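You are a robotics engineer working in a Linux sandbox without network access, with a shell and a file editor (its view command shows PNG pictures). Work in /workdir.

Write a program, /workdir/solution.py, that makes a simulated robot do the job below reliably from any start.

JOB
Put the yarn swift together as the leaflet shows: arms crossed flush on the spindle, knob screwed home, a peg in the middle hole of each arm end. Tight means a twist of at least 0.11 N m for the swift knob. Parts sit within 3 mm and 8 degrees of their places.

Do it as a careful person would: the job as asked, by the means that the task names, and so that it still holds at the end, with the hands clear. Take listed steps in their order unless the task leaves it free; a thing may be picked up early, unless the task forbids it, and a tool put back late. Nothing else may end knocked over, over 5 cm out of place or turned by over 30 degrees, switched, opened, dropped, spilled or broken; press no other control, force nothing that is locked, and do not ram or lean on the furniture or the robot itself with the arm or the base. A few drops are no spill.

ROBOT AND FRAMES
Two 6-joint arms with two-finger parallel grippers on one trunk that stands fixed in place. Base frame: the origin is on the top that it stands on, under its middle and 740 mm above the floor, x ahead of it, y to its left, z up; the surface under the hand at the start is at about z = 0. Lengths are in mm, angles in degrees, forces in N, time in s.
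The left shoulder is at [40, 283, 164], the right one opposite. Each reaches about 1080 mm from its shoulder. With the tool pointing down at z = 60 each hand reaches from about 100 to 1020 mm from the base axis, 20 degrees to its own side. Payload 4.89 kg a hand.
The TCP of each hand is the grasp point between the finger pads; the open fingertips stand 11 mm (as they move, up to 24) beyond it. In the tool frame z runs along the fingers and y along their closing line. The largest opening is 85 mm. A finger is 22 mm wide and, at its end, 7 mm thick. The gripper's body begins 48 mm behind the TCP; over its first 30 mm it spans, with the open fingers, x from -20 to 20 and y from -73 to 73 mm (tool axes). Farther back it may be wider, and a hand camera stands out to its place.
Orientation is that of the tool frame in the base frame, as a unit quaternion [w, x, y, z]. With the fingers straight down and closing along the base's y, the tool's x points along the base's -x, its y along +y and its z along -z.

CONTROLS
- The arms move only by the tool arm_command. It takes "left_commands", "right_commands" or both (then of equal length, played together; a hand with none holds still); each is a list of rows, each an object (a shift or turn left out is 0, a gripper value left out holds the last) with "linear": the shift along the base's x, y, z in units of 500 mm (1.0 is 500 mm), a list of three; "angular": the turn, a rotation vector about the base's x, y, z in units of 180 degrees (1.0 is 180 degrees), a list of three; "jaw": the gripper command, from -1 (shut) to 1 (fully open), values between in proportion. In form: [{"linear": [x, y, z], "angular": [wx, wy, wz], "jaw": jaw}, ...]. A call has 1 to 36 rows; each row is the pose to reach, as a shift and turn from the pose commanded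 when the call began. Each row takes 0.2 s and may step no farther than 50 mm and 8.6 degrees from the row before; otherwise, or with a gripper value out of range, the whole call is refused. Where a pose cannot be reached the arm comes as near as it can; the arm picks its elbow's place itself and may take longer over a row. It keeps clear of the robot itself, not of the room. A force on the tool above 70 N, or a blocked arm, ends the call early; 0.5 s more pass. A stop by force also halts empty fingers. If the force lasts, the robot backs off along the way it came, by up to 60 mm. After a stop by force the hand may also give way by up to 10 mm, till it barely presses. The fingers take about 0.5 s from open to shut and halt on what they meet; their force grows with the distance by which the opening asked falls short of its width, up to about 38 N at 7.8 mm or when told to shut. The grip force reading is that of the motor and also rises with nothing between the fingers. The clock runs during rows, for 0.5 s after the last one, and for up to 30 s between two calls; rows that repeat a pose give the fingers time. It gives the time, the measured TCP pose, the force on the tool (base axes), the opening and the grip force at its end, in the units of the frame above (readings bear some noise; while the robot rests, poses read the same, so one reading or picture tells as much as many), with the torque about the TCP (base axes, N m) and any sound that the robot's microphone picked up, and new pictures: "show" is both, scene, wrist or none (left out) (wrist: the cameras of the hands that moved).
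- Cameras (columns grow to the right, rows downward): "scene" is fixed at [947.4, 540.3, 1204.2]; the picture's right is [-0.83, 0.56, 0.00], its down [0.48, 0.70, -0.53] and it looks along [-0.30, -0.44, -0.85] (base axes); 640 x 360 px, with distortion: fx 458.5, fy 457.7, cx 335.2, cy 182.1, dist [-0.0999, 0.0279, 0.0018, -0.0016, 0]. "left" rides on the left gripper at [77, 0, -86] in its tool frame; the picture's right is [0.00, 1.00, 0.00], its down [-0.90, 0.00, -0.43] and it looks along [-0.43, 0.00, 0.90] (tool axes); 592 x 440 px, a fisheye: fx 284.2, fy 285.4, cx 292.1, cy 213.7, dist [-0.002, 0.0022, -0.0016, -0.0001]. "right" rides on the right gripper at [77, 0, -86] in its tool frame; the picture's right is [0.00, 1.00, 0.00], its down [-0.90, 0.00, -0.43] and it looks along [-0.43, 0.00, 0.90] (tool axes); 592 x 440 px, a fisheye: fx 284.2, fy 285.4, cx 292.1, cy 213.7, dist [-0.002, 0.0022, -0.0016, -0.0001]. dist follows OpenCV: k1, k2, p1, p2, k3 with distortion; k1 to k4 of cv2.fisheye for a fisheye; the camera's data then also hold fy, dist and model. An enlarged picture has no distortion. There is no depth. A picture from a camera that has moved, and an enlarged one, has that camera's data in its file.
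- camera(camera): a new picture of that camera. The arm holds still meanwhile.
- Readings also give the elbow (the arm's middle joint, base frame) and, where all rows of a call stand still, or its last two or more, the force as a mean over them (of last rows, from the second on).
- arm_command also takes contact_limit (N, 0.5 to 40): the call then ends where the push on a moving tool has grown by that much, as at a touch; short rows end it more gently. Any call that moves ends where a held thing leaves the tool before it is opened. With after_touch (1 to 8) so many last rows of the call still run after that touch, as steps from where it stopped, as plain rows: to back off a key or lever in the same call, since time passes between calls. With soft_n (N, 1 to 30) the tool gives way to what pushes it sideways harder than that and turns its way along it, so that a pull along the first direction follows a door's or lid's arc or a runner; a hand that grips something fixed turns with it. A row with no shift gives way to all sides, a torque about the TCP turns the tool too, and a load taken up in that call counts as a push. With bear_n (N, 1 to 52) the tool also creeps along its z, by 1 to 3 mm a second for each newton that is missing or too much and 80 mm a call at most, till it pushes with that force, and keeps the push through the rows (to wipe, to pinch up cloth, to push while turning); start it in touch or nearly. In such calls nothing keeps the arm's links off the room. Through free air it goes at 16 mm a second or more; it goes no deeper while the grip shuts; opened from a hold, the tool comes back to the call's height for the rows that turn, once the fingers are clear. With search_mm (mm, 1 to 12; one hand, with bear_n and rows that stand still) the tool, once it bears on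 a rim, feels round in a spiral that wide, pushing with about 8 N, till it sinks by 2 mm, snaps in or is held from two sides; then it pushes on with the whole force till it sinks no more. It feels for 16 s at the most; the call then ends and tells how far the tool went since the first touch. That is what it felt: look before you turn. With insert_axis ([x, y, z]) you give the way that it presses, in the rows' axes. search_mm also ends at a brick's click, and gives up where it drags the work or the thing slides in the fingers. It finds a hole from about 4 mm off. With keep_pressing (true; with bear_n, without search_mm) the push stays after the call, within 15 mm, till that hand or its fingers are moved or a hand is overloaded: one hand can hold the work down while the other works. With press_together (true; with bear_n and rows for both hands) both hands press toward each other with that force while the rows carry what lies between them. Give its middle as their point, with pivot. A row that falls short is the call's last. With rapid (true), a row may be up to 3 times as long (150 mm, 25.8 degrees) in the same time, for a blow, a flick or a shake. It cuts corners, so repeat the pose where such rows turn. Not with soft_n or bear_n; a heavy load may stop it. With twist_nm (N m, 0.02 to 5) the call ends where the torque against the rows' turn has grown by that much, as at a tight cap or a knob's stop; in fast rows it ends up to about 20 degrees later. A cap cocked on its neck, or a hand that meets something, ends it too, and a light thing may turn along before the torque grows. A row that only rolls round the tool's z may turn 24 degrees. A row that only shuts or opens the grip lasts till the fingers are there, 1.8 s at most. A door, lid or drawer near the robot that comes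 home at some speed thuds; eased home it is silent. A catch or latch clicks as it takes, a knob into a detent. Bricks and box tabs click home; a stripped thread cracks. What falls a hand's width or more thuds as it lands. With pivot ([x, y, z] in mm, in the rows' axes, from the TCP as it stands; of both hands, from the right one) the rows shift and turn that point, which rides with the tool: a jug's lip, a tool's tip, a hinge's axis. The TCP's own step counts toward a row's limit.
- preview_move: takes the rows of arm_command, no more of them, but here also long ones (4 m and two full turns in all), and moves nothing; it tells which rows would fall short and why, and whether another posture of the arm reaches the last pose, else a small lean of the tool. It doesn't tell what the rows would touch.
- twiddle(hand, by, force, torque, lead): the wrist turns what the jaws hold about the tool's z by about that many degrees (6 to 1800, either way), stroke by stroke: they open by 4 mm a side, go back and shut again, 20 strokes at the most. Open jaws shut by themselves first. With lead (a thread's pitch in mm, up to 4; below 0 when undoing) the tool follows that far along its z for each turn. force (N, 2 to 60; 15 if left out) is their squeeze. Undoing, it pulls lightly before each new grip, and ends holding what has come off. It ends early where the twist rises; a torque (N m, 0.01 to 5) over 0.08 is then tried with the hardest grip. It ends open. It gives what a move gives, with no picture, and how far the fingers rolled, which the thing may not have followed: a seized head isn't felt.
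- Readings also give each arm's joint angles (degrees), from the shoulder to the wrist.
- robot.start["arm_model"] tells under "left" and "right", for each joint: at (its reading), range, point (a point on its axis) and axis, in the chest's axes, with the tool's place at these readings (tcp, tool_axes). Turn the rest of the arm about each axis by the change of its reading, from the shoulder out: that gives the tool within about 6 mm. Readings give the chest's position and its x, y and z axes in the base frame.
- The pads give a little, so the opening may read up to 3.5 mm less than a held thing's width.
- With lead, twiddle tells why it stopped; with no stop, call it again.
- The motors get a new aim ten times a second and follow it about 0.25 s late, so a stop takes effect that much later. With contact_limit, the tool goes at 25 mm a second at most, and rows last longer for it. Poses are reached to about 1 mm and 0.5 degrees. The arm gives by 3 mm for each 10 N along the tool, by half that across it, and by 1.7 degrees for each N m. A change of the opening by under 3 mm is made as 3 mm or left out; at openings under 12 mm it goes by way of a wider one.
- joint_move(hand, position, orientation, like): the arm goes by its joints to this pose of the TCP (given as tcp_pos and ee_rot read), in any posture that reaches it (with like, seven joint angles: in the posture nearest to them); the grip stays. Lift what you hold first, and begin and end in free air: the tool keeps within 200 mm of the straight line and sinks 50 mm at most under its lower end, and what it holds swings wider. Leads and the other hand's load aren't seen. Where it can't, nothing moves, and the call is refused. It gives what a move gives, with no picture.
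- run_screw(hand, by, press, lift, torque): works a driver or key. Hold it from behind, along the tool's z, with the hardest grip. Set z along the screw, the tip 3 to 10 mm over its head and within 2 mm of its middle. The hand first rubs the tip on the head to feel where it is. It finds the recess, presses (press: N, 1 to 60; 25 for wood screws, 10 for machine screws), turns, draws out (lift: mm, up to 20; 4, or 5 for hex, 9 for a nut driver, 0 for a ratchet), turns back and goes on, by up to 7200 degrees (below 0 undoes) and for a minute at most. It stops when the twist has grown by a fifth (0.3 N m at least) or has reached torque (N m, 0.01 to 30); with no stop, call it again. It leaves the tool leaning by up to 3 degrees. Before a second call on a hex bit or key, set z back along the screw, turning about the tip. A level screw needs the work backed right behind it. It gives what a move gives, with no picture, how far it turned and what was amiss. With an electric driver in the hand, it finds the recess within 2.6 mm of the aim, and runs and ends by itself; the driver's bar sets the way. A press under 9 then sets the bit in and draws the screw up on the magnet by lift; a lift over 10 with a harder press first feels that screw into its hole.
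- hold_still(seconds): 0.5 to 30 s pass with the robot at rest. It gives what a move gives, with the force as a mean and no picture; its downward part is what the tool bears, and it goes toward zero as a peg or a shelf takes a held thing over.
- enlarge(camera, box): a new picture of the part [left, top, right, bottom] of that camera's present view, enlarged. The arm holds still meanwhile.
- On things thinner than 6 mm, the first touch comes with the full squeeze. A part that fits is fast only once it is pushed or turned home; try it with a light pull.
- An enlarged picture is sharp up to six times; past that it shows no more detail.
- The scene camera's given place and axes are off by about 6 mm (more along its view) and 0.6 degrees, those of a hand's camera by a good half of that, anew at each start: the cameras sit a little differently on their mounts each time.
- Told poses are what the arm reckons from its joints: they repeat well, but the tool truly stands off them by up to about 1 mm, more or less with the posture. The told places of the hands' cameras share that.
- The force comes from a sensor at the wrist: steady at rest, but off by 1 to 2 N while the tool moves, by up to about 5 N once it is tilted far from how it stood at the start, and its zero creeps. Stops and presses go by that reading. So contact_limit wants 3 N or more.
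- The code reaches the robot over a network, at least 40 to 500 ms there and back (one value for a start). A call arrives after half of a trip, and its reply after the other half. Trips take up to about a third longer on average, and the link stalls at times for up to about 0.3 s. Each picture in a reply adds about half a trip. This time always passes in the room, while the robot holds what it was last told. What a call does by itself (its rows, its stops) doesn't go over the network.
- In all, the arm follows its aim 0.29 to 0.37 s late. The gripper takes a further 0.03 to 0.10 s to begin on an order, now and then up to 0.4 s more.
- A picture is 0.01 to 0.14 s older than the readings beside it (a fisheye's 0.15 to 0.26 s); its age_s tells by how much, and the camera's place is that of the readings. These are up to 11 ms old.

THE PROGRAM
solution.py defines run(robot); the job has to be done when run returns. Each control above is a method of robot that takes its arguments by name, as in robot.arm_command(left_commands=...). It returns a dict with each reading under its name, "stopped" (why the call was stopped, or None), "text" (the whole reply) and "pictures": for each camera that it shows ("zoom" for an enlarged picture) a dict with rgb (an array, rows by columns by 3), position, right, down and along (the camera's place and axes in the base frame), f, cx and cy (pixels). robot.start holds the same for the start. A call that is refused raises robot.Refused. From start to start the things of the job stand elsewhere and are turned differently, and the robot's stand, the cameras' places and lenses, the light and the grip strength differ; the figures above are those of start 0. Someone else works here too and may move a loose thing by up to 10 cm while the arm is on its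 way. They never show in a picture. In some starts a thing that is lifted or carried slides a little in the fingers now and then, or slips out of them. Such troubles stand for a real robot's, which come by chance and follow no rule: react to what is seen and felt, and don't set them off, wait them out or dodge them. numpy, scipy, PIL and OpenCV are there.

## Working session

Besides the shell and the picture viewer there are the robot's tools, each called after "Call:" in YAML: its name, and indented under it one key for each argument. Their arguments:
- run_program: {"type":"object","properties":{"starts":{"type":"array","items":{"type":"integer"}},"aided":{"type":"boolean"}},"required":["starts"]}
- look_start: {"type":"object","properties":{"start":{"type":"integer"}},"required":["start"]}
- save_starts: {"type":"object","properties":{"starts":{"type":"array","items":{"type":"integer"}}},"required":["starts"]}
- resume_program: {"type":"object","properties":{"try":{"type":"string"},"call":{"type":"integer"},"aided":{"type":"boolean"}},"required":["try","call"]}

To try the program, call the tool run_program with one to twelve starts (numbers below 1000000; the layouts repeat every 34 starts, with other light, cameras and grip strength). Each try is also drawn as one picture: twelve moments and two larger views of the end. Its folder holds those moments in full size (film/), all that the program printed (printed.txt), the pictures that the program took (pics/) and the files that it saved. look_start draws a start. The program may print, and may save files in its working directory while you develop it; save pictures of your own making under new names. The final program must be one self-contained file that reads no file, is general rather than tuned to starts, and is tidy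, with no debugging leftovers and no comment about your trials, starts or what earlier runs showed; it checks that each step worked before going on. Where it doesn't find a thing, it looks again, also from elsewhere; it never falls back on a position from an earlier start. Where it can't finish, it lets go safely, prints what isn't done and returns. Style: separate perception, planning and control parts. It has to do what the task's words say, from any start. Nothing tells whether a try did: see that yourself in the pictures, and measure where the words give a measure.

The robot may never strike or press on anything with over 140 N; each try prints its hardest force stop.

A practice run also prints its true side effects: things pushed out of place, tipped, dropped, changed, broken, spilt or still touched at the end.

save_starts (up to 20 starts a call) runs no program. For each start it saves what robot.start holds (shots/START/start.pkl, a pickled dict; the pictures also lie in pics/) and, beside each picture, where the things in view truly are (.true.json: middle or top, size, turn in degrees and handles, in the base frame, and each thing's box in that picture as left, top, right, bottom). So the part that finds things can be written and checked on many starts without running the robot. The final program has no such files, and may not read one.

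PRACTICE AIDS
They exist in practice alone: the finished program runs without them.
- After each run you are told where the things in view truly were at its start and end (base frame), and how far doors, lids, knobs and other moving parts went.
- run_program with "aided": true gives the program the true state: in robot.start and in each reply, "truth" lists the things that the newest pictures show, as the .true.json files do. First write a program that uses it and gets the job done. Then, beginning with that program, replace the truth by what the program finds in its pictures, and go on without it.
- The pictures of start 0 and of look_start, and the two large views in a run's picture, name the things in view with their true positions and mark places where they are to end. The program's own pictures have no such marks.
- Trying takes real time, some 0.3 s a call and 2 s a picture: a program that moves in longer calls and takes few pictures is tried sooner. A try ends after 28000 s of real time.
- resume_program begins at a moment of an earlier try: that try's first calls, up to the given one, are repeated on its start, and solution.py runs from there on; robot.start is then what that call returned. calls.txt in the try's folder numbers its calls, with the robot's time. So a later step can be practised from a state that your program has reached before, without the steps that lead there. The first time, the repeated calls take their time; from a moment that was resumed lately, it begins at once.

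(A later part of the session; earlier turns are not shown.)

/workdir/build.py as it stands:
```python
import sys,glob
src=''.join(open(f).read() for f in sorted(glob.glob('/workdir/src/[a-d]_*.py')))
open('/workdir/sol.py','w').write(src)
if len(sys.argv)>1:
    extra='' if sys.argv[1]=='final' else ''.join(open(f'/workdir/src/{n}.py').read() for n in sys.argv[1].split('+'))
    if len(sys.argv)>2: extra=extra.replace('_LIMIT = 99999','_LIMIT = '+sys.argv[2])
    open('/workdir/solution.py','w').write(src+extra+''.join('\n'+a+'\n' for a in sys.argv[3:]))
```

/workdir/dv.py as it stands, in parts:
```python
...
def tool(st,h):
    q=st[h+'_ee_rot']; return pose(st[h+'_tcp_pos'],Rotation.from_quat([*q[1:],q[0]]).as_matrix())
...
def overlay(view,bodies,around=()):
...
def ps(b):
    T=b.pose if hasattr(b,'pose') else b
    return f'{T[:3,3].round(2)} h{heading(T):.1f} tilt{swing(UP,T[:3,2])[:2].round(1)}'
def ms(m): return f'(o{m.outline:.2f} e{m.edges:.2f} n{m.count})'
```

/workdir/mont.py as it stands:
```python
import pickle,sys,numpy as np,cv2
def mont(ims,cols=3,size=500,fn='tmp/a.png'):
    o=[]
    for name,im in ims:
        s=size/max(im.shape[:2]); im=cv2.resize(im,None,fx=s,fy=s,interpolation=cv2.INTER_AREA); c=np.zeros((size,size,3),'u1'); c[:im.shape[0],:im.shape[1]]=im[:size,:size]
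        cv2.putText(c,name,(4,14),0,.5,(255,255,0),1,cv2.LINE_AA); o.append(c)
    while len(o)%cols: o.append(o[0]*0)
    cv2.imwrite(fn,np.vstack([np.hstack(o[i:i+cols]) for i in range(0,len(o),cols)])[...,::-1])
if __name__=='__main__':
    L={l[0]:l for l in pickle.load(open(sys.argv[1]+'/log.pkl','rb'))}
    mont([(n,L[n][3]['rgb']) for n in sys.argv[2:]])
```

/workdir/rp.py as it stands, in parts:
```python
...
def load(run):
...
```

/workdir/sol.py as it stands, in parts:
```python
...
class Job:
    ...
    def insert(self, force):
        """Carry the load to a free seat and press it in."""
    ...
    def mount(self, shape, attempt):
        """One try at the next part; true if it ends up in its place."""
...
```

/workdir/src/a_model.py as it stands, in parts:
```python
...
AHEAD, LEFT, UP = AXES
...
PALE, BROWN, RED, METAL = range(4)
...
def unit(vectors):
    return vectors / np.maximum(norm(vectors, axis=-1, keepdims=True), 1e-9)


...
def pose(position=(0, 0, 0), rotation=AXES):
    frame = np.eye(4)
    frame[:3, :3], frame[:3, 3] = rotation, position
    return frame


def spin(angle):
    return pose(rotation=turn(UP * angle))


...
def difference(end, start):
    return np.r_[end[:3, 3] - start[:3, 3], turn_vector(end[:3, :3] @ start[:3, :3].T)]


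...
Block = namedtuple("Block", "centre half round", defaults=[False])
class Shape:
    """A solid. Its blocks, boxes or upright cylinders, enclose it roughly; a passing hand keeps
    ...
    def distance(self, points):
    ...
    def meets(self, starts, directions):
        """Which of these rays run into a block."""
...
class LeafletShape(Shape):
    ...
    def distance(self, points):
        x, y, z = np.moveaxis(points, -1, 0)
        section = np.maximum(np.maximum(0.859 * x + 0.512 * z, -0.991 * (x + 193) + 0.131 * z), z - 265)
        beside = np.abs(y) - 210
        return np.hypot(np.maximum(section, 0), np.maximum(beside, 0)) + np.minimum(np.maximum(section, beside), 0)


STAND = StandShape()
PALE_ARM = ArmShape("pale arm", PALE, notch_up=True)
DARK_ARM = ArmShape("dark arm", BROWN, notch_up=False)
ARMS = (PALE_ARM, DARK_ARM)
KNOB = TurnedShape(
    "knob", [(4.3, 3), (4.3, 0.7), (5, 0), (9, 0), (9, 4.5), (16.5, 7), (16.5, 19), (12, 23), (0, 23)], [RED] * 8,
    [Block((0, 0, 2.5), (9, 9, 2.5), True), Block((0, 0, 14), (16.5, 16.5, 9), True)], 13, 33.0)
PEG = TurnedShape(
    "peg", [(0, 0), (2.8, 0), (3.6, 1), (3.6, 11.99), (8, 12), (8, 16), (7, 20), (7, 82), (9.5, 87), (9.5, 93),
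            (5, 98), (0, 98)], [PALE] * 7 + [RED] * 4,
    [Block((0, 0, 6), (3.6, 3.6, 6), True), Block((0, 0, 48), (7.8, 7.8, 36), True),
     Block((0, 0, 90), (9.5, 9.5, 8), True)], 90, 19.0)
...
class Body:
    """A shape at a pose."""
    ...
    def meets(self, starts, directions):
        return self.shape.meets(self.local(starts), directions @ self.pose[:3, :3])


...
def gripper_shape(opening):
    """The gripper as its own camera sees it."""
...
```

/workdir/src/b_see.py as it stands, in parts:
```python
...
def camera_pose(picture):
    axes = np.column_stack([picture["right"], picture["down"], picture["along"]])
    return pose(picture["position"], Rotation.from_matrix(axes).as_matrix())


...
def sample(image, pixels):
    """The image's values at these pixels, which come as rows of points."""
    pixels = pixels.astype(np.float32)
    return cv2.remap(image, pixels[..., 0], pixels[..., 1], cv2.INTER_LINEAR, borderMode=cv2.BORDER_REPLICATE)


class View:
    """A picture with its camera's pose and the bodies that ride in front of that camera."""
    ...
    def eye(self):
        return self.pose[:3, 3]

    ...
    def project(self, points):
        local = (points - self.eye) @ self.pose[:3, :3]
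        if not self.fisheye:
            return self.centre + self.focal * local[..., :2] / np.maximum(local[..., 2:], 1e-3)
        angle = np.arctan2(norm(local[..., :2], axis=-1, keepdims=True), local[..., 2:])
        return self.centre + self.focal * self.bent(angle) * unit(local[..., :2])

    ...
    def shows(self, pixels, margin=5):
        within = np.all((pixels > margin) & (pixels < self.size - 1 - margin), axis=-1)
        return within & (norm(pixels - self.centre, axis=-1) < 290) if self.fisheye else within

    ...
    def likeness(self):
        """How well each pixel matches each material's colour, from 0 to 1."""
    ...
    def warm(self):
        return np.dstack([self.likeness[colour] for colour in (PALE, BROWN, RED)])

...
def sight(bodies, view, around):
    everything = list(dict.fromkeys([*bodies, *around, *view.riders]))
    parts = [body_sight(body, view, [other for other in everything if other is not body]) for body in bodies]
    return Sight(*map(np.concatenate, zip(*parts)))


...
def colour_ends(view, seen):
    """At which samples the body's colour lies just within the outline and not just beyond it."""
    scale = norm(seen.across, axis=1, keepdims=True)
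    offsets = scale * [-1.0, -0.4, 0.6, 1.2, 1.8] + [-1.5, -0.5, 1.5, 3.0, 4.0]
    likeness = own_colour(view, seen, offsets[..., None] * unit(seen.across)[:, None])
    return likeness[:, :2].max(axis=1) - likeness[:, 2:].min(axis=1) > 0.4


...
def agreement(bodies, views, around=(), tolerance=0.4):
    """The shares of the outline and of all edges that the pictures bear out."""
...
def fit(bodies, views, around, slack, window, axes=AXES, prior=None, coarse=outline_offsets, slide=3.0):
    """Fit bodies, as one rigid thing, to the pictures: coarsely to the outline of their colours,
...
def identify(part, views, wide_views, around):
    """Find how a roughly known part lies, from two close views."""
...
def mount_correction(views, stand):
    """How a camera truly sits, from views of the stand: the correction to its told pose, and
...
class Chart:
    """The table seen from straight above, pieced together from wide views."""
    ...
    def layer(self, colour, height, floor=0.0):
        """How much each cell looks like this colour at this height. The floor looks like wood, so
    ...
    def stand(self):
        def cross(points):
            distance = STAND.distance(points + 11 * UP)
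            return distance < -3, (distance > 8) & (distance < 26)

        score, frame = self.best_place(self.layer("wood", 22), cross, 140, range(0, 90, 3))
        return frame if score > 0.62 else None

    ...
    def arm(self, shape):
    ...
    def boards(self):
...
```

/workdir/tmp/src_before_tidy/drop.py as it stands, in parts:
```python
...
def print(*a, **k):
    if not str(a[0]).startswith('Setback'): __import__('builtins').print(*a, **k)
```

View /workdir/tmp/a.png

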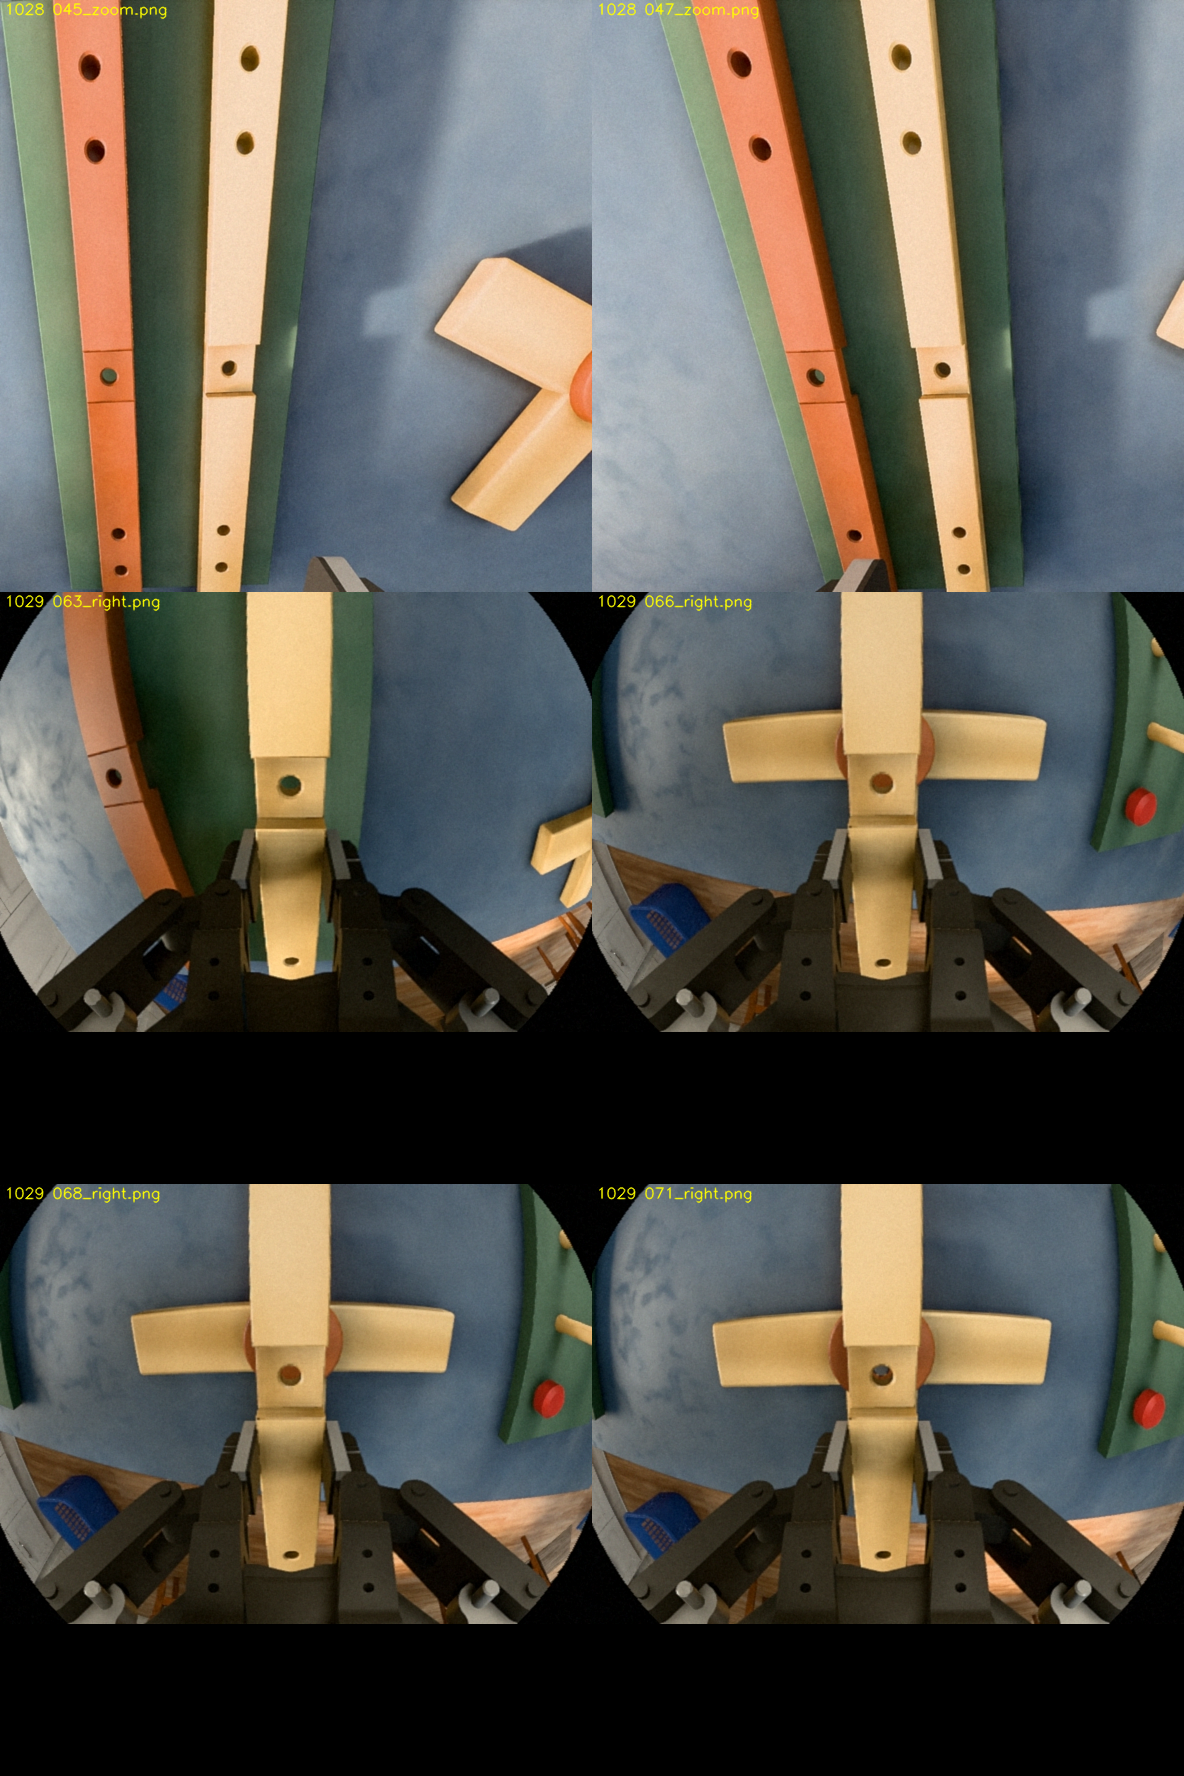

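```bash
cd /workdir && cat > cl.py <<'E'
"""offline views from a clean run's pics"""
from dv import *
import glob
def lp(run,n):
    f=glob.glob(f'runs/{run}/pics/{n:03d}_*.png' if isinstance(n,int) else f'runs/{run}/pics/{n}.png')[0]
    p=json.load(open(f[:-4]+'.json')); p['rgb']=cv2.imread(f)[...,::-1].copy(); return p
SEAT=pose((77,0,-86),Rotation.from_matrix(np.column_stack([[0,1,0],[-.903,0,-.43],[-.43,0,.903]])).as_matrix())
def cv(run,n,mount=np.eye(4),opening=85):
    p=lp(run,n); return View(p,camera_pose(p)@mount,[Body(gripper_shape(opening),camera_pose(p)@inv(SEAT))])
def calib(run,wide,zooms):
    ch=Chart([cv(run,n) for n in wide]); st=Body(STAND,ch.stand()); fit([st],ch.views,(),(12,12,.5,.15,.15,5),12)
    m,s=mount_correction([cv(run,n) for n in zooms],st); print('mount',difference(m,np.eye(4)),s); return m
E
cat > tmp/x1.py <<'E'
import sys; sys.path.insert(0,'/workdir')
from cl import *
r='029_start1028'
m=calib(r,(22,25),(28,30,34,37))
ch=Chart([cv(r,n,m) for n in (39,42)])
for sh in ARMS:
    a=ch.arm(sh); print(sh.name, a and ps(a))
    if a: print(ms(fit([a],ch.views,[], (15, 15, 12, 0.1, 4, 5), 14, a.pose[:3, :3])),ps(a))
a=ch.arm(PALE_ARM); fit([a],ch.views,[], (15, 15, 12, 0.1, 4, 5), 14, a.pose[:3, :3])
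vs=[cv(r,n,m) for n in (45,47)]
print(identify(a,vs,ch.views,[]),ps(a),ms(agreement([a],vs)))
def lk(v): return (v.warm[...,[2,0,1]]*255).astype('u1')
ims=[('o',overlay(vs[0],[a])),('l',lk(vs[0])),('w',lk(ch.views[0]))]
r='029_start1029'
m=calib(r,(22,25),(28,30,34,37))
for pair in ((39,42),(81,84),(86,89)):
  ch=Chart([cv(r,n,m) for n in pair])
  a=ch.arm(DARK_ARM); print(a and ps(a))
  if a: print(ms(fit([a],ch.views,[], (15, 15, 12, 0.1, 4, 5), 14, a.pose[:3, :3])),ps(a))
ims+=[('a',ch.views[0].picture['rgb']),('b',lk(ch.views[0])),('c',lk(ch.views[1]))]
mont(ims,3,500)
E
python3 tmp/x1.py
```

```text
mount [-4.49  0.43  2.36 -0.13 -0.19 -0.22] 0.2543569760836468
pale arm [ 500. -208.   27.] h3.0 tilt[0. 0.]
(o0.55 e0.73 n1237) [ 502.97 -204.16   27.79] h0.8 tilt[ 0.  -0.2]
dark arm [ 504. -276.   27.] h3.0 tilt[0. 0.]
(o0.95 e0.98 n1144) [ 506.17 -277.31   27.6 ] h2.2 tilt[-0.   0.2]
False [ 504.13 -205.38   27.11] h2.3 tilt[8.9 0.4] (o0.45 e0.78 n903)
mount [-0.63  3.61  2.02  0.3   0.13  0.35] 0.20813842009612446
None
None
None
```

View /workdir/tmp/a.png

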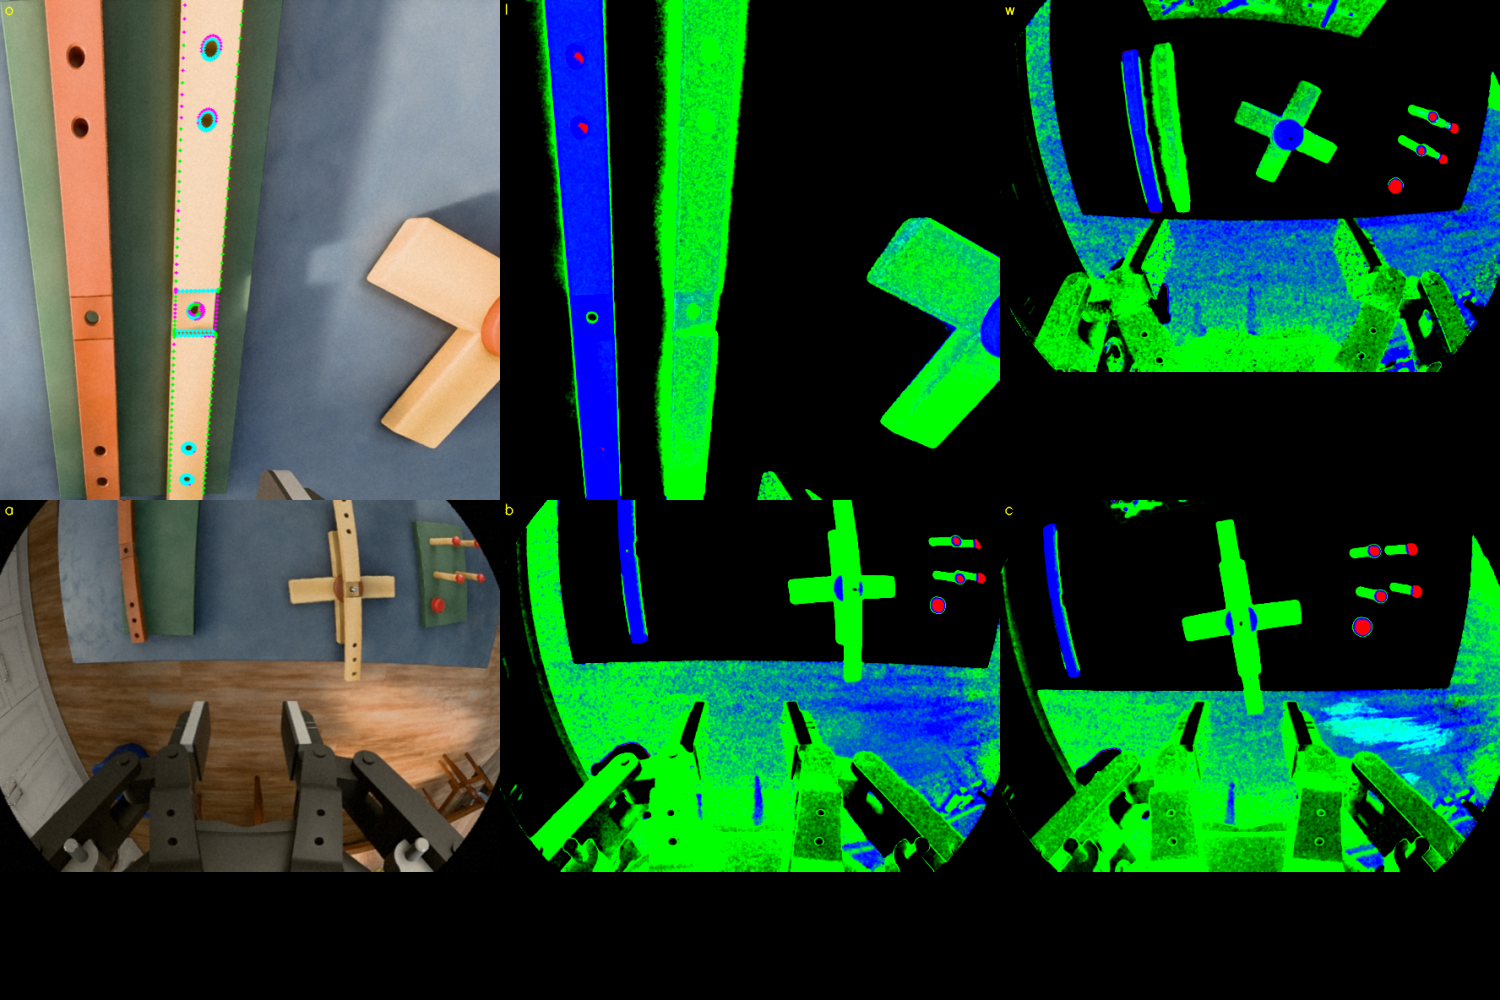

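```bash
cd /workdir && cat > tmp/x2.py <<'E'
import sys; sys.path.insert(0,'/workdir')
from cl import *
r='029_start1029'
ims=[]
for pair in ((39,42),(81,84)):
  ch=Chart([cv(r,n) for n in pair])
  im=np.dstack([ch.layer(BROWN,34,.5),ch.layer('green',0)*.5+(ch.inland>0)*.3,ch.layer('blue',0)])
  ims+=[('c',(im*255).astype('u1')),('p',ch.views[1].picture['rgb']),('b',(np.dstack([ch.views[1].likeness['blue']]*3)*255).astype('u1'))]
mont(ims,3,500)
E
python3 tmp/x2.py
```

```text
(no output)
```

View /workdir/tmp/a.png

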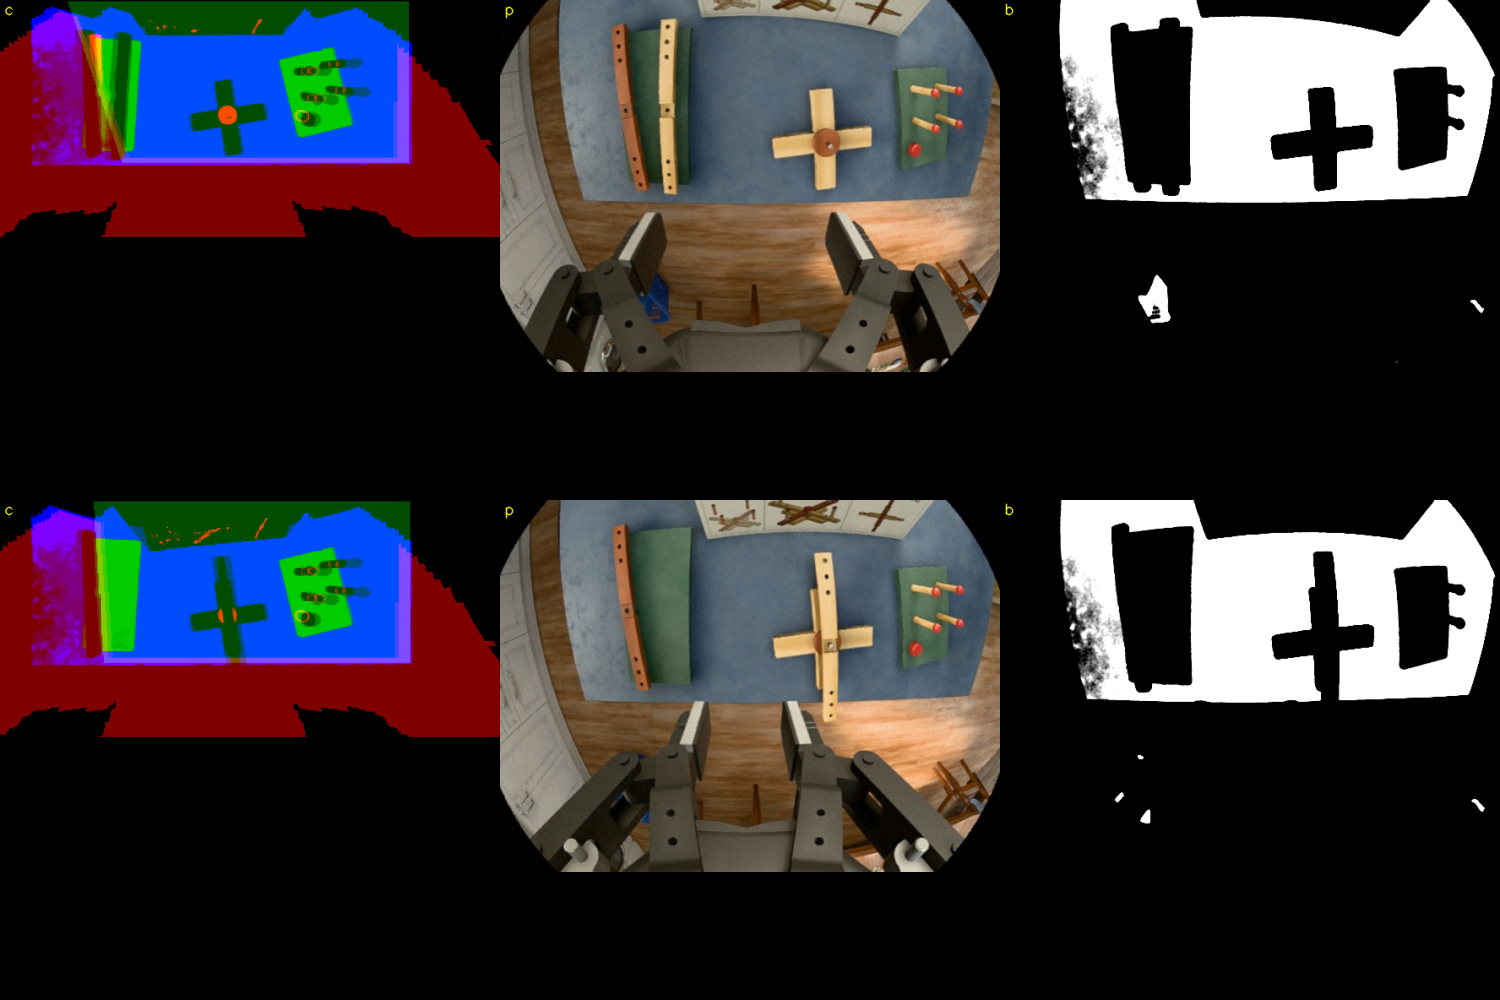

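```bash
cd /workdir && ls shots | wc -l; ls shots/100 shots/100/pics; head -c 1500 shots/100/pics/*right.true.json; df -h . | tail -1; nproc; free -g | head -2
```

```text
74
shots/100:
pics
start.pkl

shots/100/pics:
000_left.json
000_left.png
000_left.true.json
000_right.json
000_right.png
000_right.true.json
000_scene.json
000_scene.png
000_scene.true.json
{"time_s": 0.0, "things": [{"name": "swift stand", "centre": [481.0, 65.0, 31.0], "size": [220.0, 220.0, 62.0], "yaw": -131.0, "tilt": 0, "foot_top_z": [0.0, 62.0], "box": [334, -49, 515, 131]}, {"name": "pale arm", "centre": [503.0, -200.0, 27.0], "size": [360.0, 28.0, 18.0], "yaw": -166.0, "tilt": 0, "foot_top_z": [18.0, 36.0], "box": [79, -94, 266, 202]}, {"name": "dark arm", "centre": [520.0, -267.0, 27.0], "size": [360.0, 28.0, 18.0], "yaw": -166.0, "tilt": 0, "foot_top_z": [18.0, 36.0], "box": [38, -80, 232, 213]}, {"name": "swift peg", "centre": [455.0, 315.0, 55.0], "size": [19.0, 19.0, 98.0], "yaw": 93.0, "tilt": 0, "foot_top_z": [6.0, 104.0], "box": [545, 35, 597, 89]}, {"name": "swift peg", "centre": [450.0, 395.0, 55.0], "size": [19.0, 19.0, 98.0], "yaw": 93.0, "tilt": 0, "foot_top_z": [6.0, 104.0], "box": [577, 61, 596, 86]}, {"name": "swift peg", "centre": [530.0, 319.0, 55.0], "size": [19.0, 19.0, 98.0], "yaw": 93.0, "tilt": 0, "foot_top_z": [6.0, 104.0], "box": [549, 93, 600, 131]}, {"name": "swift peg", "centre": [525.0, 399.0, 55.0], "size": [19.0, 19.0, 98.0], "yaw": 93.0, "tilt": 0, "foot_top_z": [6.0, 104.0], "box": [576, 105, 607, 132]}, {"name": "swift knob", "centre": [640.0, 309.0, 30.0], "size": [33.0, 33.0, 23.0], "yaw": 111.0, "tilt": 0, "foot_top_z": [18.0, 41.0], "box": [536, 166, 555, 190]}, {"name": "swift arm board", "centre": [512.0, -233.0, 9.0], "size": [150.0, 330.0, 18.0], "yaw":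 104.0, "tilt": 0, "foot_top_z": [0.0, 18.0], "box": [43, -8/dev/vda        252G  2.6G   79G   4% /
2
               total        used        free      shared  buff/cache   available
Mem:               3           0           3           0           0           3
```

Call:
save_starts:
  starts: [1028,1029,2000,2001,2002,2003,2004,2005,2006,2007,2008,2009,2010,2011,2012,2013,2014,2015,2016,2017]

```text
shots/1028: start.pkl, pics/000_scene.true.json, pics/000_right.true.json, pics/000_left.true.json
shots/1029: start.pkl, pics/000_scene.true.json, pics/000_right.true.json, pics/000_left.true.json
shots/2000: start.pkl, pics/000_scene.true.json, pics/000_right.true.json, pics/000_left.true.json
shots/2001: start.pkl, pics/000_scene.true.json, pics/000_right.true.json, pics/000_left.true.json
shots/2002: start.pkl, pics/000_scene.true.json, pics/000_right.true.json, pics/000_left.true.json
shots/2003: start.pkl, pics/000_scene.true.json, pics/000_right.true.json, pics/000_left.true.json
shots/2004: start.pkl, pics/000_scene.true.json, pics/000_right.true.json, pics/000_left.true.json
shots/2005: start.pkl, pics/000_scene.true.json, pics/000_right.true.json, pics/000_left.true.json
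shots/2006: start.pkl, pics/000_scene.true.json, pics/000_right.true.json, pics/000_left.true.json
shots/2007: start.pkl, pics/000_scene.true.json, pics/000_right.true.json, pics/000_left.true.json
shots/2008: start.pkl, pics/000_scene.true.json, pics/000_right.true.json, pics/000_left.true.json
shots/2009: start.pkl, pics/000_scene.true.json, pics/000_right.true.json, pics/000_left.true.json
shots/2010: start.pkl, pics/000_scene.true.json, pics/000_right.true.json, pics/000_left.true.json
shots/2011: start.pkl, pics/000_scene.true.json, pics/000_right.true.json, pics/000_left.true.json
shots/2012: start.pkl, pics/000_scene.true.json, pics/000_right.true.json, pics/000_left.true.json
shots/2013: start.pkl, pics/000_scene.true.json, pics/000_right.true.json, pics/000_left.true.json
shots/2014: start.pkl, pics/000_scene.true.json, pics/000_right.true.json, pics/000_left.true.json
shots/2015: start.pkl, pics/000_scene.true.json, pics/000_right.true.json, pics/000_left.true.json
shots/2016: start.pkl, pics/000_scene.true.json, pics/000_right.true.json, pics/000_left.true.json
shots/2017: start.pkl, pics/000_scene.true.json, pics/000_right.true.json, pics/000_left.true.json
```

Call:
save_starts:
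  starts: [2018,2019,2020,2021,2022,2023,2024,2025,2026,2027,2028,2029,2030,2031,2032,2033,2034,2035,2036,2037]

```text
shots/2018: start.pkl, pics/000_scene.true.json, pics/000_right.true.json, pics/000_left.true.json
shots/2019: start.pkl, pics/000_scene.true.json, pics/000_right.true.json, pics/000_left.true.json
shots/2020: start.pkl, pics/000_scene.true.json, pics/000_right.true.json, pics/000_left.true.json
shots/2021: start.pkl, pics/000_scene.true.json, pics/000_right.true.json, pics/000_left.true.json
shots/2022: start.pkl, pics/000_scene.true.json, pics/000_right.true.json, pics/000_left.true.json
shots/2023: start.pkl, pics/000_scene.true.json, pics/000_right.true.json, pics/000_left.true.json
shots/2024: start.pkl, pics/000_scene.true.json, pics/000_right.true.json, pics/000_left.true.json
shots/2025: start.pkl, pics/000_scene.true.json, pics/000_right.true.json, pics/000_left.true.json
shots/2026: start.pkl, pics/000_scene.true.json, pics/000_right.true.json, pics/000_left.true.json
shots/2027: start.pkl, pics/000_scene.true.json, pics/000_right.true.json, pics/000_left.true.json
shots/2028: start.pkl, pics/000_scene.true.json, pics/000_right.true.json, pics/000_left.true.json
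shots/2029: start.pkl, pics/000_scene.true.json, pics/000_right.true.json, pics/000_left.true.json
shots/2030: start.pkl, pics/000_scene.true.json, pics/000_right.true.json, pics/000_left.true.json
shots/2031: start.pkl, pics/000_scene.true.json, pics/000_right.true.json, pics/000_left.true.json
shots/2032: start.pkl, pics/000_scene.true.json, pics/000_right.true.json, pics/000_left.true.json
shots/2033: start.pkl, pics/000_scene.true.json, pics/000_right.true.json, pics/000_left.true.json
shots/2034: start.pkl, pics/000_scene.true.json, pics/000_right.true.json, pics/000_left.true.json
shots/2035: start.pkl, pics/000_scene.true.json, pics/000_right.true.json, pics/000_left.true.json
shots/2036: start.pkl, pics/000_scene.true.json, pics/000_right.true.json, pics/000_left.true.json
shots/2037: start.pkl, pics/000_scene.true.json, pics/000_right.true.json, pics/000_left.true.json
```

Call:
save_starts:
  starts: [2038,2039,2040,2041,2042,2043,2044,2045,2046,2047,2048,2049,2050,2051,2052,2053,2054,2055,2056,2057]

```text
shots/2038: start.pkl, pics/000_scene.true.json, pics/000_right.true.json, pics/000_left.true.json
shots/2039: start.pkl, pics/000_scene.true.json, pics/000_right.true.json, pics/000_left.true.json
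shots/2040: start.pkl, pics/000_scene.true.json, pics/000_right.true.json, pics/000_left.true.json
shots/2041: start.pkl, pics/000_scene.true.json, pics/000_right.true.json, pics/000_left.true.json
shots/2042: start.pkl, pics/000_scene.true.json, pics/000_right.true.json, pics/000_left.true.json
shots/2043: start.pkl, pics/000_scene.true.json, pics/000_right.true.json, pics/000_left.true.json
shots/2044: start.pkl, pics/000_scene.true.json, pics/000_right.true.json, pics/000_left.true.json
shots/2045: start.pkl, pics/000_scene.true.json, pics/000_right.true.json, pics/000_left.true.json
shots/2046: start.pkl, pics/000_scene.true.json, pics/000_right.true.json, pics/000_left.true.json
shots/2047: start.pkl, pics/000_scene.true.json, pics/000_right.true.json, pics/000_left.true.json
shots/2048: start.pkl, pics/000_scene.true.json, pics/000_right.true.json, pics/000_left.true.json
shots/2049: start.pkl, pics/000_scene.true.json, pics/000_right.true.json, pics/000_left.true.json
shots/2050: start.pkl, pics/000_scene.true.json, pics/000_right.true.json, pics/000_left.true.json
shots/2051: start.pkl, pics/000_scene.true.json, pics/000_right.true.json, pics/000_left.true.json
shots/2052: start.pkl, pics/000_scene.true.json, pics/000_right.true.json, pics/000_left.true.json
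shots/2053: start.pkl, pics/000_scene.true.json, pics/000_right.true.json, pics/000_left.true.json
shots/2054: start.pkl, pics/000_scene.true.json, pics/000_right.true.json, pics/000_left.true.json
shots/2055: start.pkl, pics/000_scene.true.json, pics/000_right.true.json, pics/000_left.true.json
shots/2056: start.pkl, pics/000_scene.true.json, pics/000_right.true.json, pics/000_left.true.json
shots/2057: start.pkl, pics/000_scene.true.json, pics/000_right.true.json, pics/000_left.true.json
```

Call:
save_starts:
  starts: [2058,2059,2060,2061,2062,2063,2064,2065,2066,2067,2068,2069,2070,2071,2072,2073,2074,2075,2076,2077]

```text
shots/2058: start.pkl, pics/000_scene.true.json, pics/000_right.true.json, pics/000_left.true.json
shots/2059: start.pkl, pics/000_scene.true.json, pics/000_right.true.json, pics/000_left.true.json
shots/2060: start.pkl, pics/000_scene.true.json, pics/000_right.true.json, pics/000_left.true.json
shots/2061: start.pkl, pics/000_scene.true.json, pics/000_right.true.json, pics/000_left.true.json
shots/2062: start.pkl, pics/000_scene.true.json, pics/000_right.true.json, pics/000_left.true.json
shots/2063: start.pkl, pics/000_scene.true.json, pics/000_right.true.json, pics/000_left.true.json
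shots/2064: start.pkl, pics/000_scene.true.json, pics/000_right.true.json, pics/000_left.true.json
shots/2065: start.pkl, pics/000_scene.true.json, pics/000_right.true.json, pics/000_left.true.json
shots/2066: start.pkl, pics/000_scene.true.json, pics/000_right.true.json, pics/000_left.true.json
shots/2067: start.pkl, pics/000_scene.true.json, pics/000_right.true.json, pics/000_left.true.json
shots/2068: start.pkl, pics/000_scene.true.json, pics/000_right.true.json, pics/000_left.true.json
shots/2069: start.pkl, pics/000_scene.true.json, pics/000_right.true.json, pics/000_left.true.json
shots/2070: start.pkl, pics/000_scene.true.json, pics/000_right.true.json, pics/000_left.true.json
shots/2071: start.pkl, pics/000_scene.true.json, pics/000_right.true.json, pics/000_left.true.json
shots/2072: start.pkl, pics/000_scene.true.json, pics/000_right.true.json, pics/000_left.true.json
shots/2073: start.pkl, pics/000_scene.true.json, pics/000_right.true.json, pics/000_left.true.json
shots/2074: start.pkl, pics/000_scene.true.json, pics/000_right.true.json, pics/000_left.true.json
shots/2075: start.pkl, pics/000_scene.true.json, pics/000_right.true.json, pics/000_left.true.json
shots/2076: start.pkl, pics/000_scene.true.json, pics/000_right.true.json, pics/000_left.true.json
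shots/2077: start.pkl, pics/000_scene.true.json, pics/000_right.true.json, pics/000_left.true.json
```

Call:
save_starts:
  starts: [2078,2079,2080,2081,2082,2083,2084,2085,2086,2087,2088,2089,2090,2091,2092,2093,2094,2095,2096,2097]

```text
shots/2078: start.pkl, pics/000_scene.true.json, pics/000_right.true.json, pics/000_left.true.json
shots/2079: start.pkl, pics/000_scene.true.json, pics/000_right.true.json, pics/000_left.true.json
shots/2080: start.pkl, pics/000_scene.true.json, pics/000_right.true.json, pics/000_left.true.json
shots/2081: start.pkl, pics/000_scene.true.json, pics/000_right.true.json, pics/000_left.true.json
shots/2082: start.pkl, pics/000_scene.true.json, pics/000_right.true.json, pics/000_left.true.json
shots/2083: start.pkl, pics/000_scene.true.json, pics/000_right.true.json, pics/000_left.true.json
shots/2084: start.pkl, pics/000_scene.true.json, pics/000_right.true.json, pics/000_left.true.json
shots/2085: start.pkl, pics/000_scene.true.json, pics/000_right.true.json, pics/000_left.true.json
shots/2086: start.pkl, pics/000_scene.true.json, pics/000_right.true.json, pics/000_left.true.json
shots/2087: start.pkl, pics/000_scene.true.json, pics/000_right.true.json, pics/000_left.true.json
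shots/2088: start.pkl, pics/000_scene.true.json, pics/000_right.true.json, pics/000_left.true.json
shots/2089: start.pkl, pics/000_scene.true.json, pics/000_right.true.json, pics/000_left.true.json
shots/2090: start.pkl, pics/000_scene.true.json, pics/000_right.true.json, pics/000_left.true.json
shots/2091: start.pkl, pics/000_scene.true.json, pics/000_right.true.json, pics/000_left.true.json
shots/2092: start.pkl, pics/000_scene.true.json, pics/000_right.true.json, pics/000_left.true.json
shots/2093: start.pkl, pics/000_scene.true.json, pics/000_right.true.json, pics/000_left.true.json
shots/2094: start.pkl, pics/000_scene.true.json, pics/000_right.true.json, pics/000_left.true.json
shots/2095: start.pkl, pics/000_scene.true.json, pics/000_right.true.json, pics/000_left.true.json
shots/2096: start.pkl, pics/000_scene.true.json, pics/000_right.true.json, pics/000_left.true.json
shots/2097: start.pkl, pics/000_scene.true.json, pics/000_right.true.json, pics/000_left.true.json
```

Call:
save_starts:
  starts: [2098,2099,2100,2101,2102,2103,2104,2105,2106,2107,2108,2109,2110,2111,2112,2113,2114,2115,2116,2117]

```text
shots/2098: start.pkl, pics/000_scene.true.json, pics/000_right.true.json, pics/000_left.true.json
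shots/2099: start.pkl, pics/000_scene.true.json, pics/000_right.true.json, pics/000_left.true.json
shots/2100: start.pkl, pics/000_scene.true.json, pics/000_right.true.json, pics/000_left.true.json
shots/2101: start.pkl, pics/000_scene.true.json, pics/000_right.true.json, pics/000_left.true.json
shots/2102: start.pkl, pics/000_scene.true.json, pics/000_right.true.json, pics/000_left.true.json
shots/2103: start.pkl, pics/000_scene.true.json, pics/000_right.true.json, pics/000_left.true.json
shots/2104: start.pkl, pics/000_scene.true.json, pics/000_right.true.json, pics/000_left.true.json
shots/2105: start.pkl, pics/000_scene.true.json, pics/000_right.true.json, pics/000_left.true.json
shots/2106: start.pkl, pics/000_scene.true.json, pics/000_right.true.json, pics/000_left.true.json
shots/2107: start.pkl, pics/000_scene.true.json, pics/000_right.true.json, pics/000_left.true.json
shots/2108: start.pkl, pics/000_scene.true.json, pics/000_right.true.json, pics/000_left.true.json
shots/2109: start.pkl, pics/000_scene.true.json, pics/000_right.true.json, pics/000_left.true.json
shots/2110: start.pkl, pics/000_scene.true.json, pics/000_right.true.json, pics/000_left.true.json
shots/2111: start.pkl, pics/000_scene.true.json, pics/000_right.true.json, pics/000_left.true.json
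shots/2112: start.pkl, pics/000_scene.true.json, pics/000_right.true.json, pics/000_left.true.json
shots/2113: start.pkl, pics/000_scene.true.json, pics/000_right.true.json, pics/000_left.true.json
shots/2114: start.pkl, pics/000_scene.true.json, pics/000_right.true.json, pics/000_left.true.json
shots/2115: start.pkl, pics/000_scene.true.json, pics/000_right.true.json, pics/000_left.true.json
shots/2116: start.pkl, pics/000_scene.true.json, pics/000_right.true.json, pics/000_left.true.json
shots/2117: start.pkl, pics/000_scene.true.json, pics/000_right.true.json, pics/000_left.true.json
```

Call:
save_starts:
  starts: [2118,2119,2120,2121,2122,2123,2124,2125,2126,2127,2128,2129,2130,2131,2132,2133,2134,2135,2136,2137]

```text
shots/2118: start.pkl, pics/000_scene.true.json, pics/000_right.true.json, pics/000_left.true.json
shots/2119: start.pkl, pics/000_scene.true.json, pics/000_right.true.json, pics/000_left.true.json
shots/2120: start.pkl, pics/000_scene.true.json, pics/000_right.true.json, pics/000_left.true.json
shots/2121: start.pkl, pics/000_scene.true.json, pics/000_right.true.json, pics/000_left.true.json
shots/2122: start.pkl, pics/000_scene.true.json, pics/000_right.true.json, pics/000_left.true.json
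shots/2123: start.pkl, pics/000_scene.true.json, pics/000_right.true.json, pics/000_left.true.json
shots/2124: start.pkl, pics/000_scene.true.json, pics/000_right.true.json, pics/000_left.true.json
shots/2125: start.pkl, pics/000_scene.true.json, pics/000_right.true.json, pics/000_left.true.json
shots/2126: start.pkl, pics/000_scene.true.json, pics/000_right.true.json, pics/000_left.true.json
shots/2127: start.pkl, pics/000_scene.true.json, pics/000_right.true.json, pics/000_left.true.json
shots/2128: start.pkl, pics/000_scene.true.json, pics/000_right.true.json, pics/000_left.true.json
shots/2129: start.pkl, pics/000_scene.true.json, pics/000_right.true.json, pics/000_left.true.json
shots/2130: start.pkl, pics/000_scene.true.json, pics/000_right.true.json, pics/000_left.true.json
shots/2131: start.pkl, pics/000_scene.true.json, pics/000_right.true.json, pics/000_left.true.json
shots/2132: start.pkl, pics/000_scene.true.json, pics/000_right.true.json, pics/000_left.true.json
shots/2133: start.pkl, pics/000_scene.true.json, pics/000_right.true.json, pics/000_left.true.json
shots/2134: start.pkl, pics/000_scene.true.json, pics/000_right.true.json, pics/000_left.true.json
shots/2135: start.pkl, pics/000_scene.true.json, pics/000_right.true.json, pics/000_left.true.json
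shots/2136: start.pkl, pics/000_scene.true.json, pics/000_right.true.json, pics/000_left.true.json
shots/2137: start.pkl, pics/000_scene.true.json, pics/000_right.true.json, pics/000_left.true.json
```

```bash
cd /workdir && cat > scr.py <<'E'
"""lighting screen on saved starts: cached aligned views + bodies"""
from dv import *
import glob,os
from multiprocessing import Pool
SH={'swift stand':(STAND,31),'pale arm':(PALE_ARM,0),'dark arm':(DARK_ARM,0),'swift peg':(PEG,49),'swift knob':(KNOB,11.5)}
def bodies_of(things):
    out=[];boards=[]
    for t in things:
        if t['name'] in SH:
            s,h=SH[t['name']]; out.append(Body(s,pose(np.array(t['centre'])-UP*h)@spin(t['yaw'])))
        elif 'board' in t['name'] or 'block' in t['name']:
            boards.append(Body(Shape('board',[Block((0,0,0),np.array(t['size'])/2)]),pose(t['centre'])@spin(t['yaw'])))
    return out,boards
def shot(n,h,mount=np.eye(4)):
    st=pickle.load(open(f'shots/{n}/start.pkl','rb')); p=st['pictures'][h]
    v=View(p,mount@camera_pose(p),[Body(gripper_shape(85),tool(st,h))])
    return (v,*bodies_of(json.load(open(f'shots/{n}/pics/000_{h}.true.json'))['things']))
def align(a):
    v,b,bo=shot(*a)
    if not b: return a,None
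    before=b[0].pose; fit(b,[v],bo,(6,6,5,.6,.6,.6),10)
    return a,before@inv(b[0].pose)
if __name__=='__main__':
    A=[(int(n),h) for n in sorted(os.listdir('shots'),key=int) for h in ('left','right')]
    with Pool(2) as P: pickle.dump({a:m for a,m in P.map(align,A) if m is not None},open('aligned.pkl','wb'))
E
time python3 scr.py
cat > scr2.py <<'E'
from scr import *
M=pickle.load(open('aligned.pkl','rb'))
def one(a):
    v,b,bo=shot(*a,M[a]); r={}
    for sh in (STAND,PALE_ARM,DARK_ARM,KNOB,PEG):
        bb=[x for x in b if x.shape is sh]
        if bb:
            s=sight(bb,v,b+bo)
            if s.outline.sum()>25: r[sh.name]=colour_ends(v,s)[s.outline].mean()
    g=np.array(list(product(range(360,620,10),range(-560,420,10),[0])),float)
    ok=np.ones(len(g),bool)
    for x in b+bo: ok&=(x.distance(g)>12)&~x.meets(g,unit(v.eye-g))
    px=v.project(g)[None]; ok&=(sample(v.unhidden,px)*v.shows(px))[0]>.9
    r['blue']=sample(v.likeness['blue'],px)[0][ok].mean()
    return a,r
with Pool(2) as P: R=dict(P.map(one,list(M)))
for k in ('stand','pale arm','dark arm','knob','peg','blue'):
    L=sorted((r[k],a) for a,r in R.items() if k in r)
    print(k,len(L),'pct',np.percentile([l[0] for l in L],[2,10,50]).round(2),' '.join(f'{a[0]}{a[1][0]}:{x:.2f}' for x,a in L[:14]))
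print([R.get(a) for a in ((1028,'right'),(1029,'right'))])
E
time python3 scr2.py
```

```text
stand 426 pct [0.78 0.95 0.99] 2027l:0.03 2022l:0.38 2071l:0.45 128l:0.58 138l:0.59 2111l:0.60 2125l:0.68 2066l:0.72 136r:0.77 118l:0.79 134l:0.80 2079l:0.82 133l:0.82 2091r:0.85
pale arm 382 pct [0.66 0.77 0.88] 2027l:0.03 2125r:0.47 2079l:0.57 2088r:0.62 2018l:0.63 1028r:0.64 2006r:0.65 2049l:0.65 2022l:0.66 2125l:0.67 23l:0.67 2048r:0.68 2066l:0.68 6l:0.69
dark arm 319 pct [0.58 0.71 0.91] 2027l:0.09 2022l:0.24 2066l:0.33 2067l:0.55 23l:0.56 2088l:0.57 2135l:0.58 129l:0.60 102r:0.60 2058l:0.61 33r:0.62 10l:0.62 2044l:0.62 2079l:0.63
knob 410 pct [1. 1. 1.] 2027l:0.00 2136r:0.38 106r:0.88 2125l:0.93 1029r:0.93 2001r:0.94 121l:0.97 2116l:0.99 0l:1.00 0r:1.00 1l:1.00 1r:1.00 2l:1.00 2r:1.00
peg 395 pct [0.75 0.81 0.93] 2027l:0.66 2135l:0.72 2033l:0.73 2054l:0.74 2000l:0.75 2036l:0.75 2114l:0.75 2003l:0.75 2126l:0.75 2075l:0.75 22l:0.77 2016l:0.77 2050l:0.77 1l:0.79
blue 428 pct [0.8  0.94 0.99] 2027l:0.00 2003l:0.06 2008l:0.45 2006r:0.59 2082r:0.69 2006l:0.71 2125r:0.72 2103l:0.75 2125l:0.78 2008r:0.81 1029l:0.84 2048r:0.84 134r:0.84 1028r:0.84
[{'stand': np.float64(0.9907834101382489), 'pale arm': np.float64(0.6447368421052632), 'dark arm': np.float64(1.0), 'knob': np.float64(1.0), 'blue': np.float32(0.84134865)}, {'stand': np.float64(0.9795918367346939), 'pale arm': np.float64(0.8928571428571429), 'dark arm': np.float64(0.9182389937106918), 'knob': np.float64(0.9326923076923077), 'peg': np.float64(0.966996699669967), 'blue': np.float32(0.93488044)}]
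real	2m15.793s
user	4m13.630s
sys	0m5.502s

real	0m21.829s
user	0m39.118s
sys	0m2.508s
```

```bash
cd /workdir && cat > shw.py <<'E'
import sys,cv2,numpy as np
ims=[]
for a in sys.argv[1:]:
    im=cv2.imread(f'/workdir/shots/{a[:-1]}/pics/000_{"left" if a[-1]=="l" else "right"}.png')[:300]
    im=cv2.resize(im,None,fx=.68,fy=.68,interpolation=cv2.INTER_AREA); cv2.putText(im,a,(4,195),0,.55,(0,255,255),1,cv2.LINE_AA); ims.append(im)
while len(ims)%4: ims.append(ims[0]*0)
cv2.imwrite('/workdir/tmp/a.png',np.vstack([np.hstack(ims[i:i+4]) for i in range(0,len(ims),4)]))
E
python3 shw.py 2027l 2027r 2022l 2071l 128l 138l 2111l 2125l 2125r 2066l 2079l 2088r 2018l 2006r 2003l 2003r 2008l 2082r 2136r 2103l
```

```text
(no output)
```

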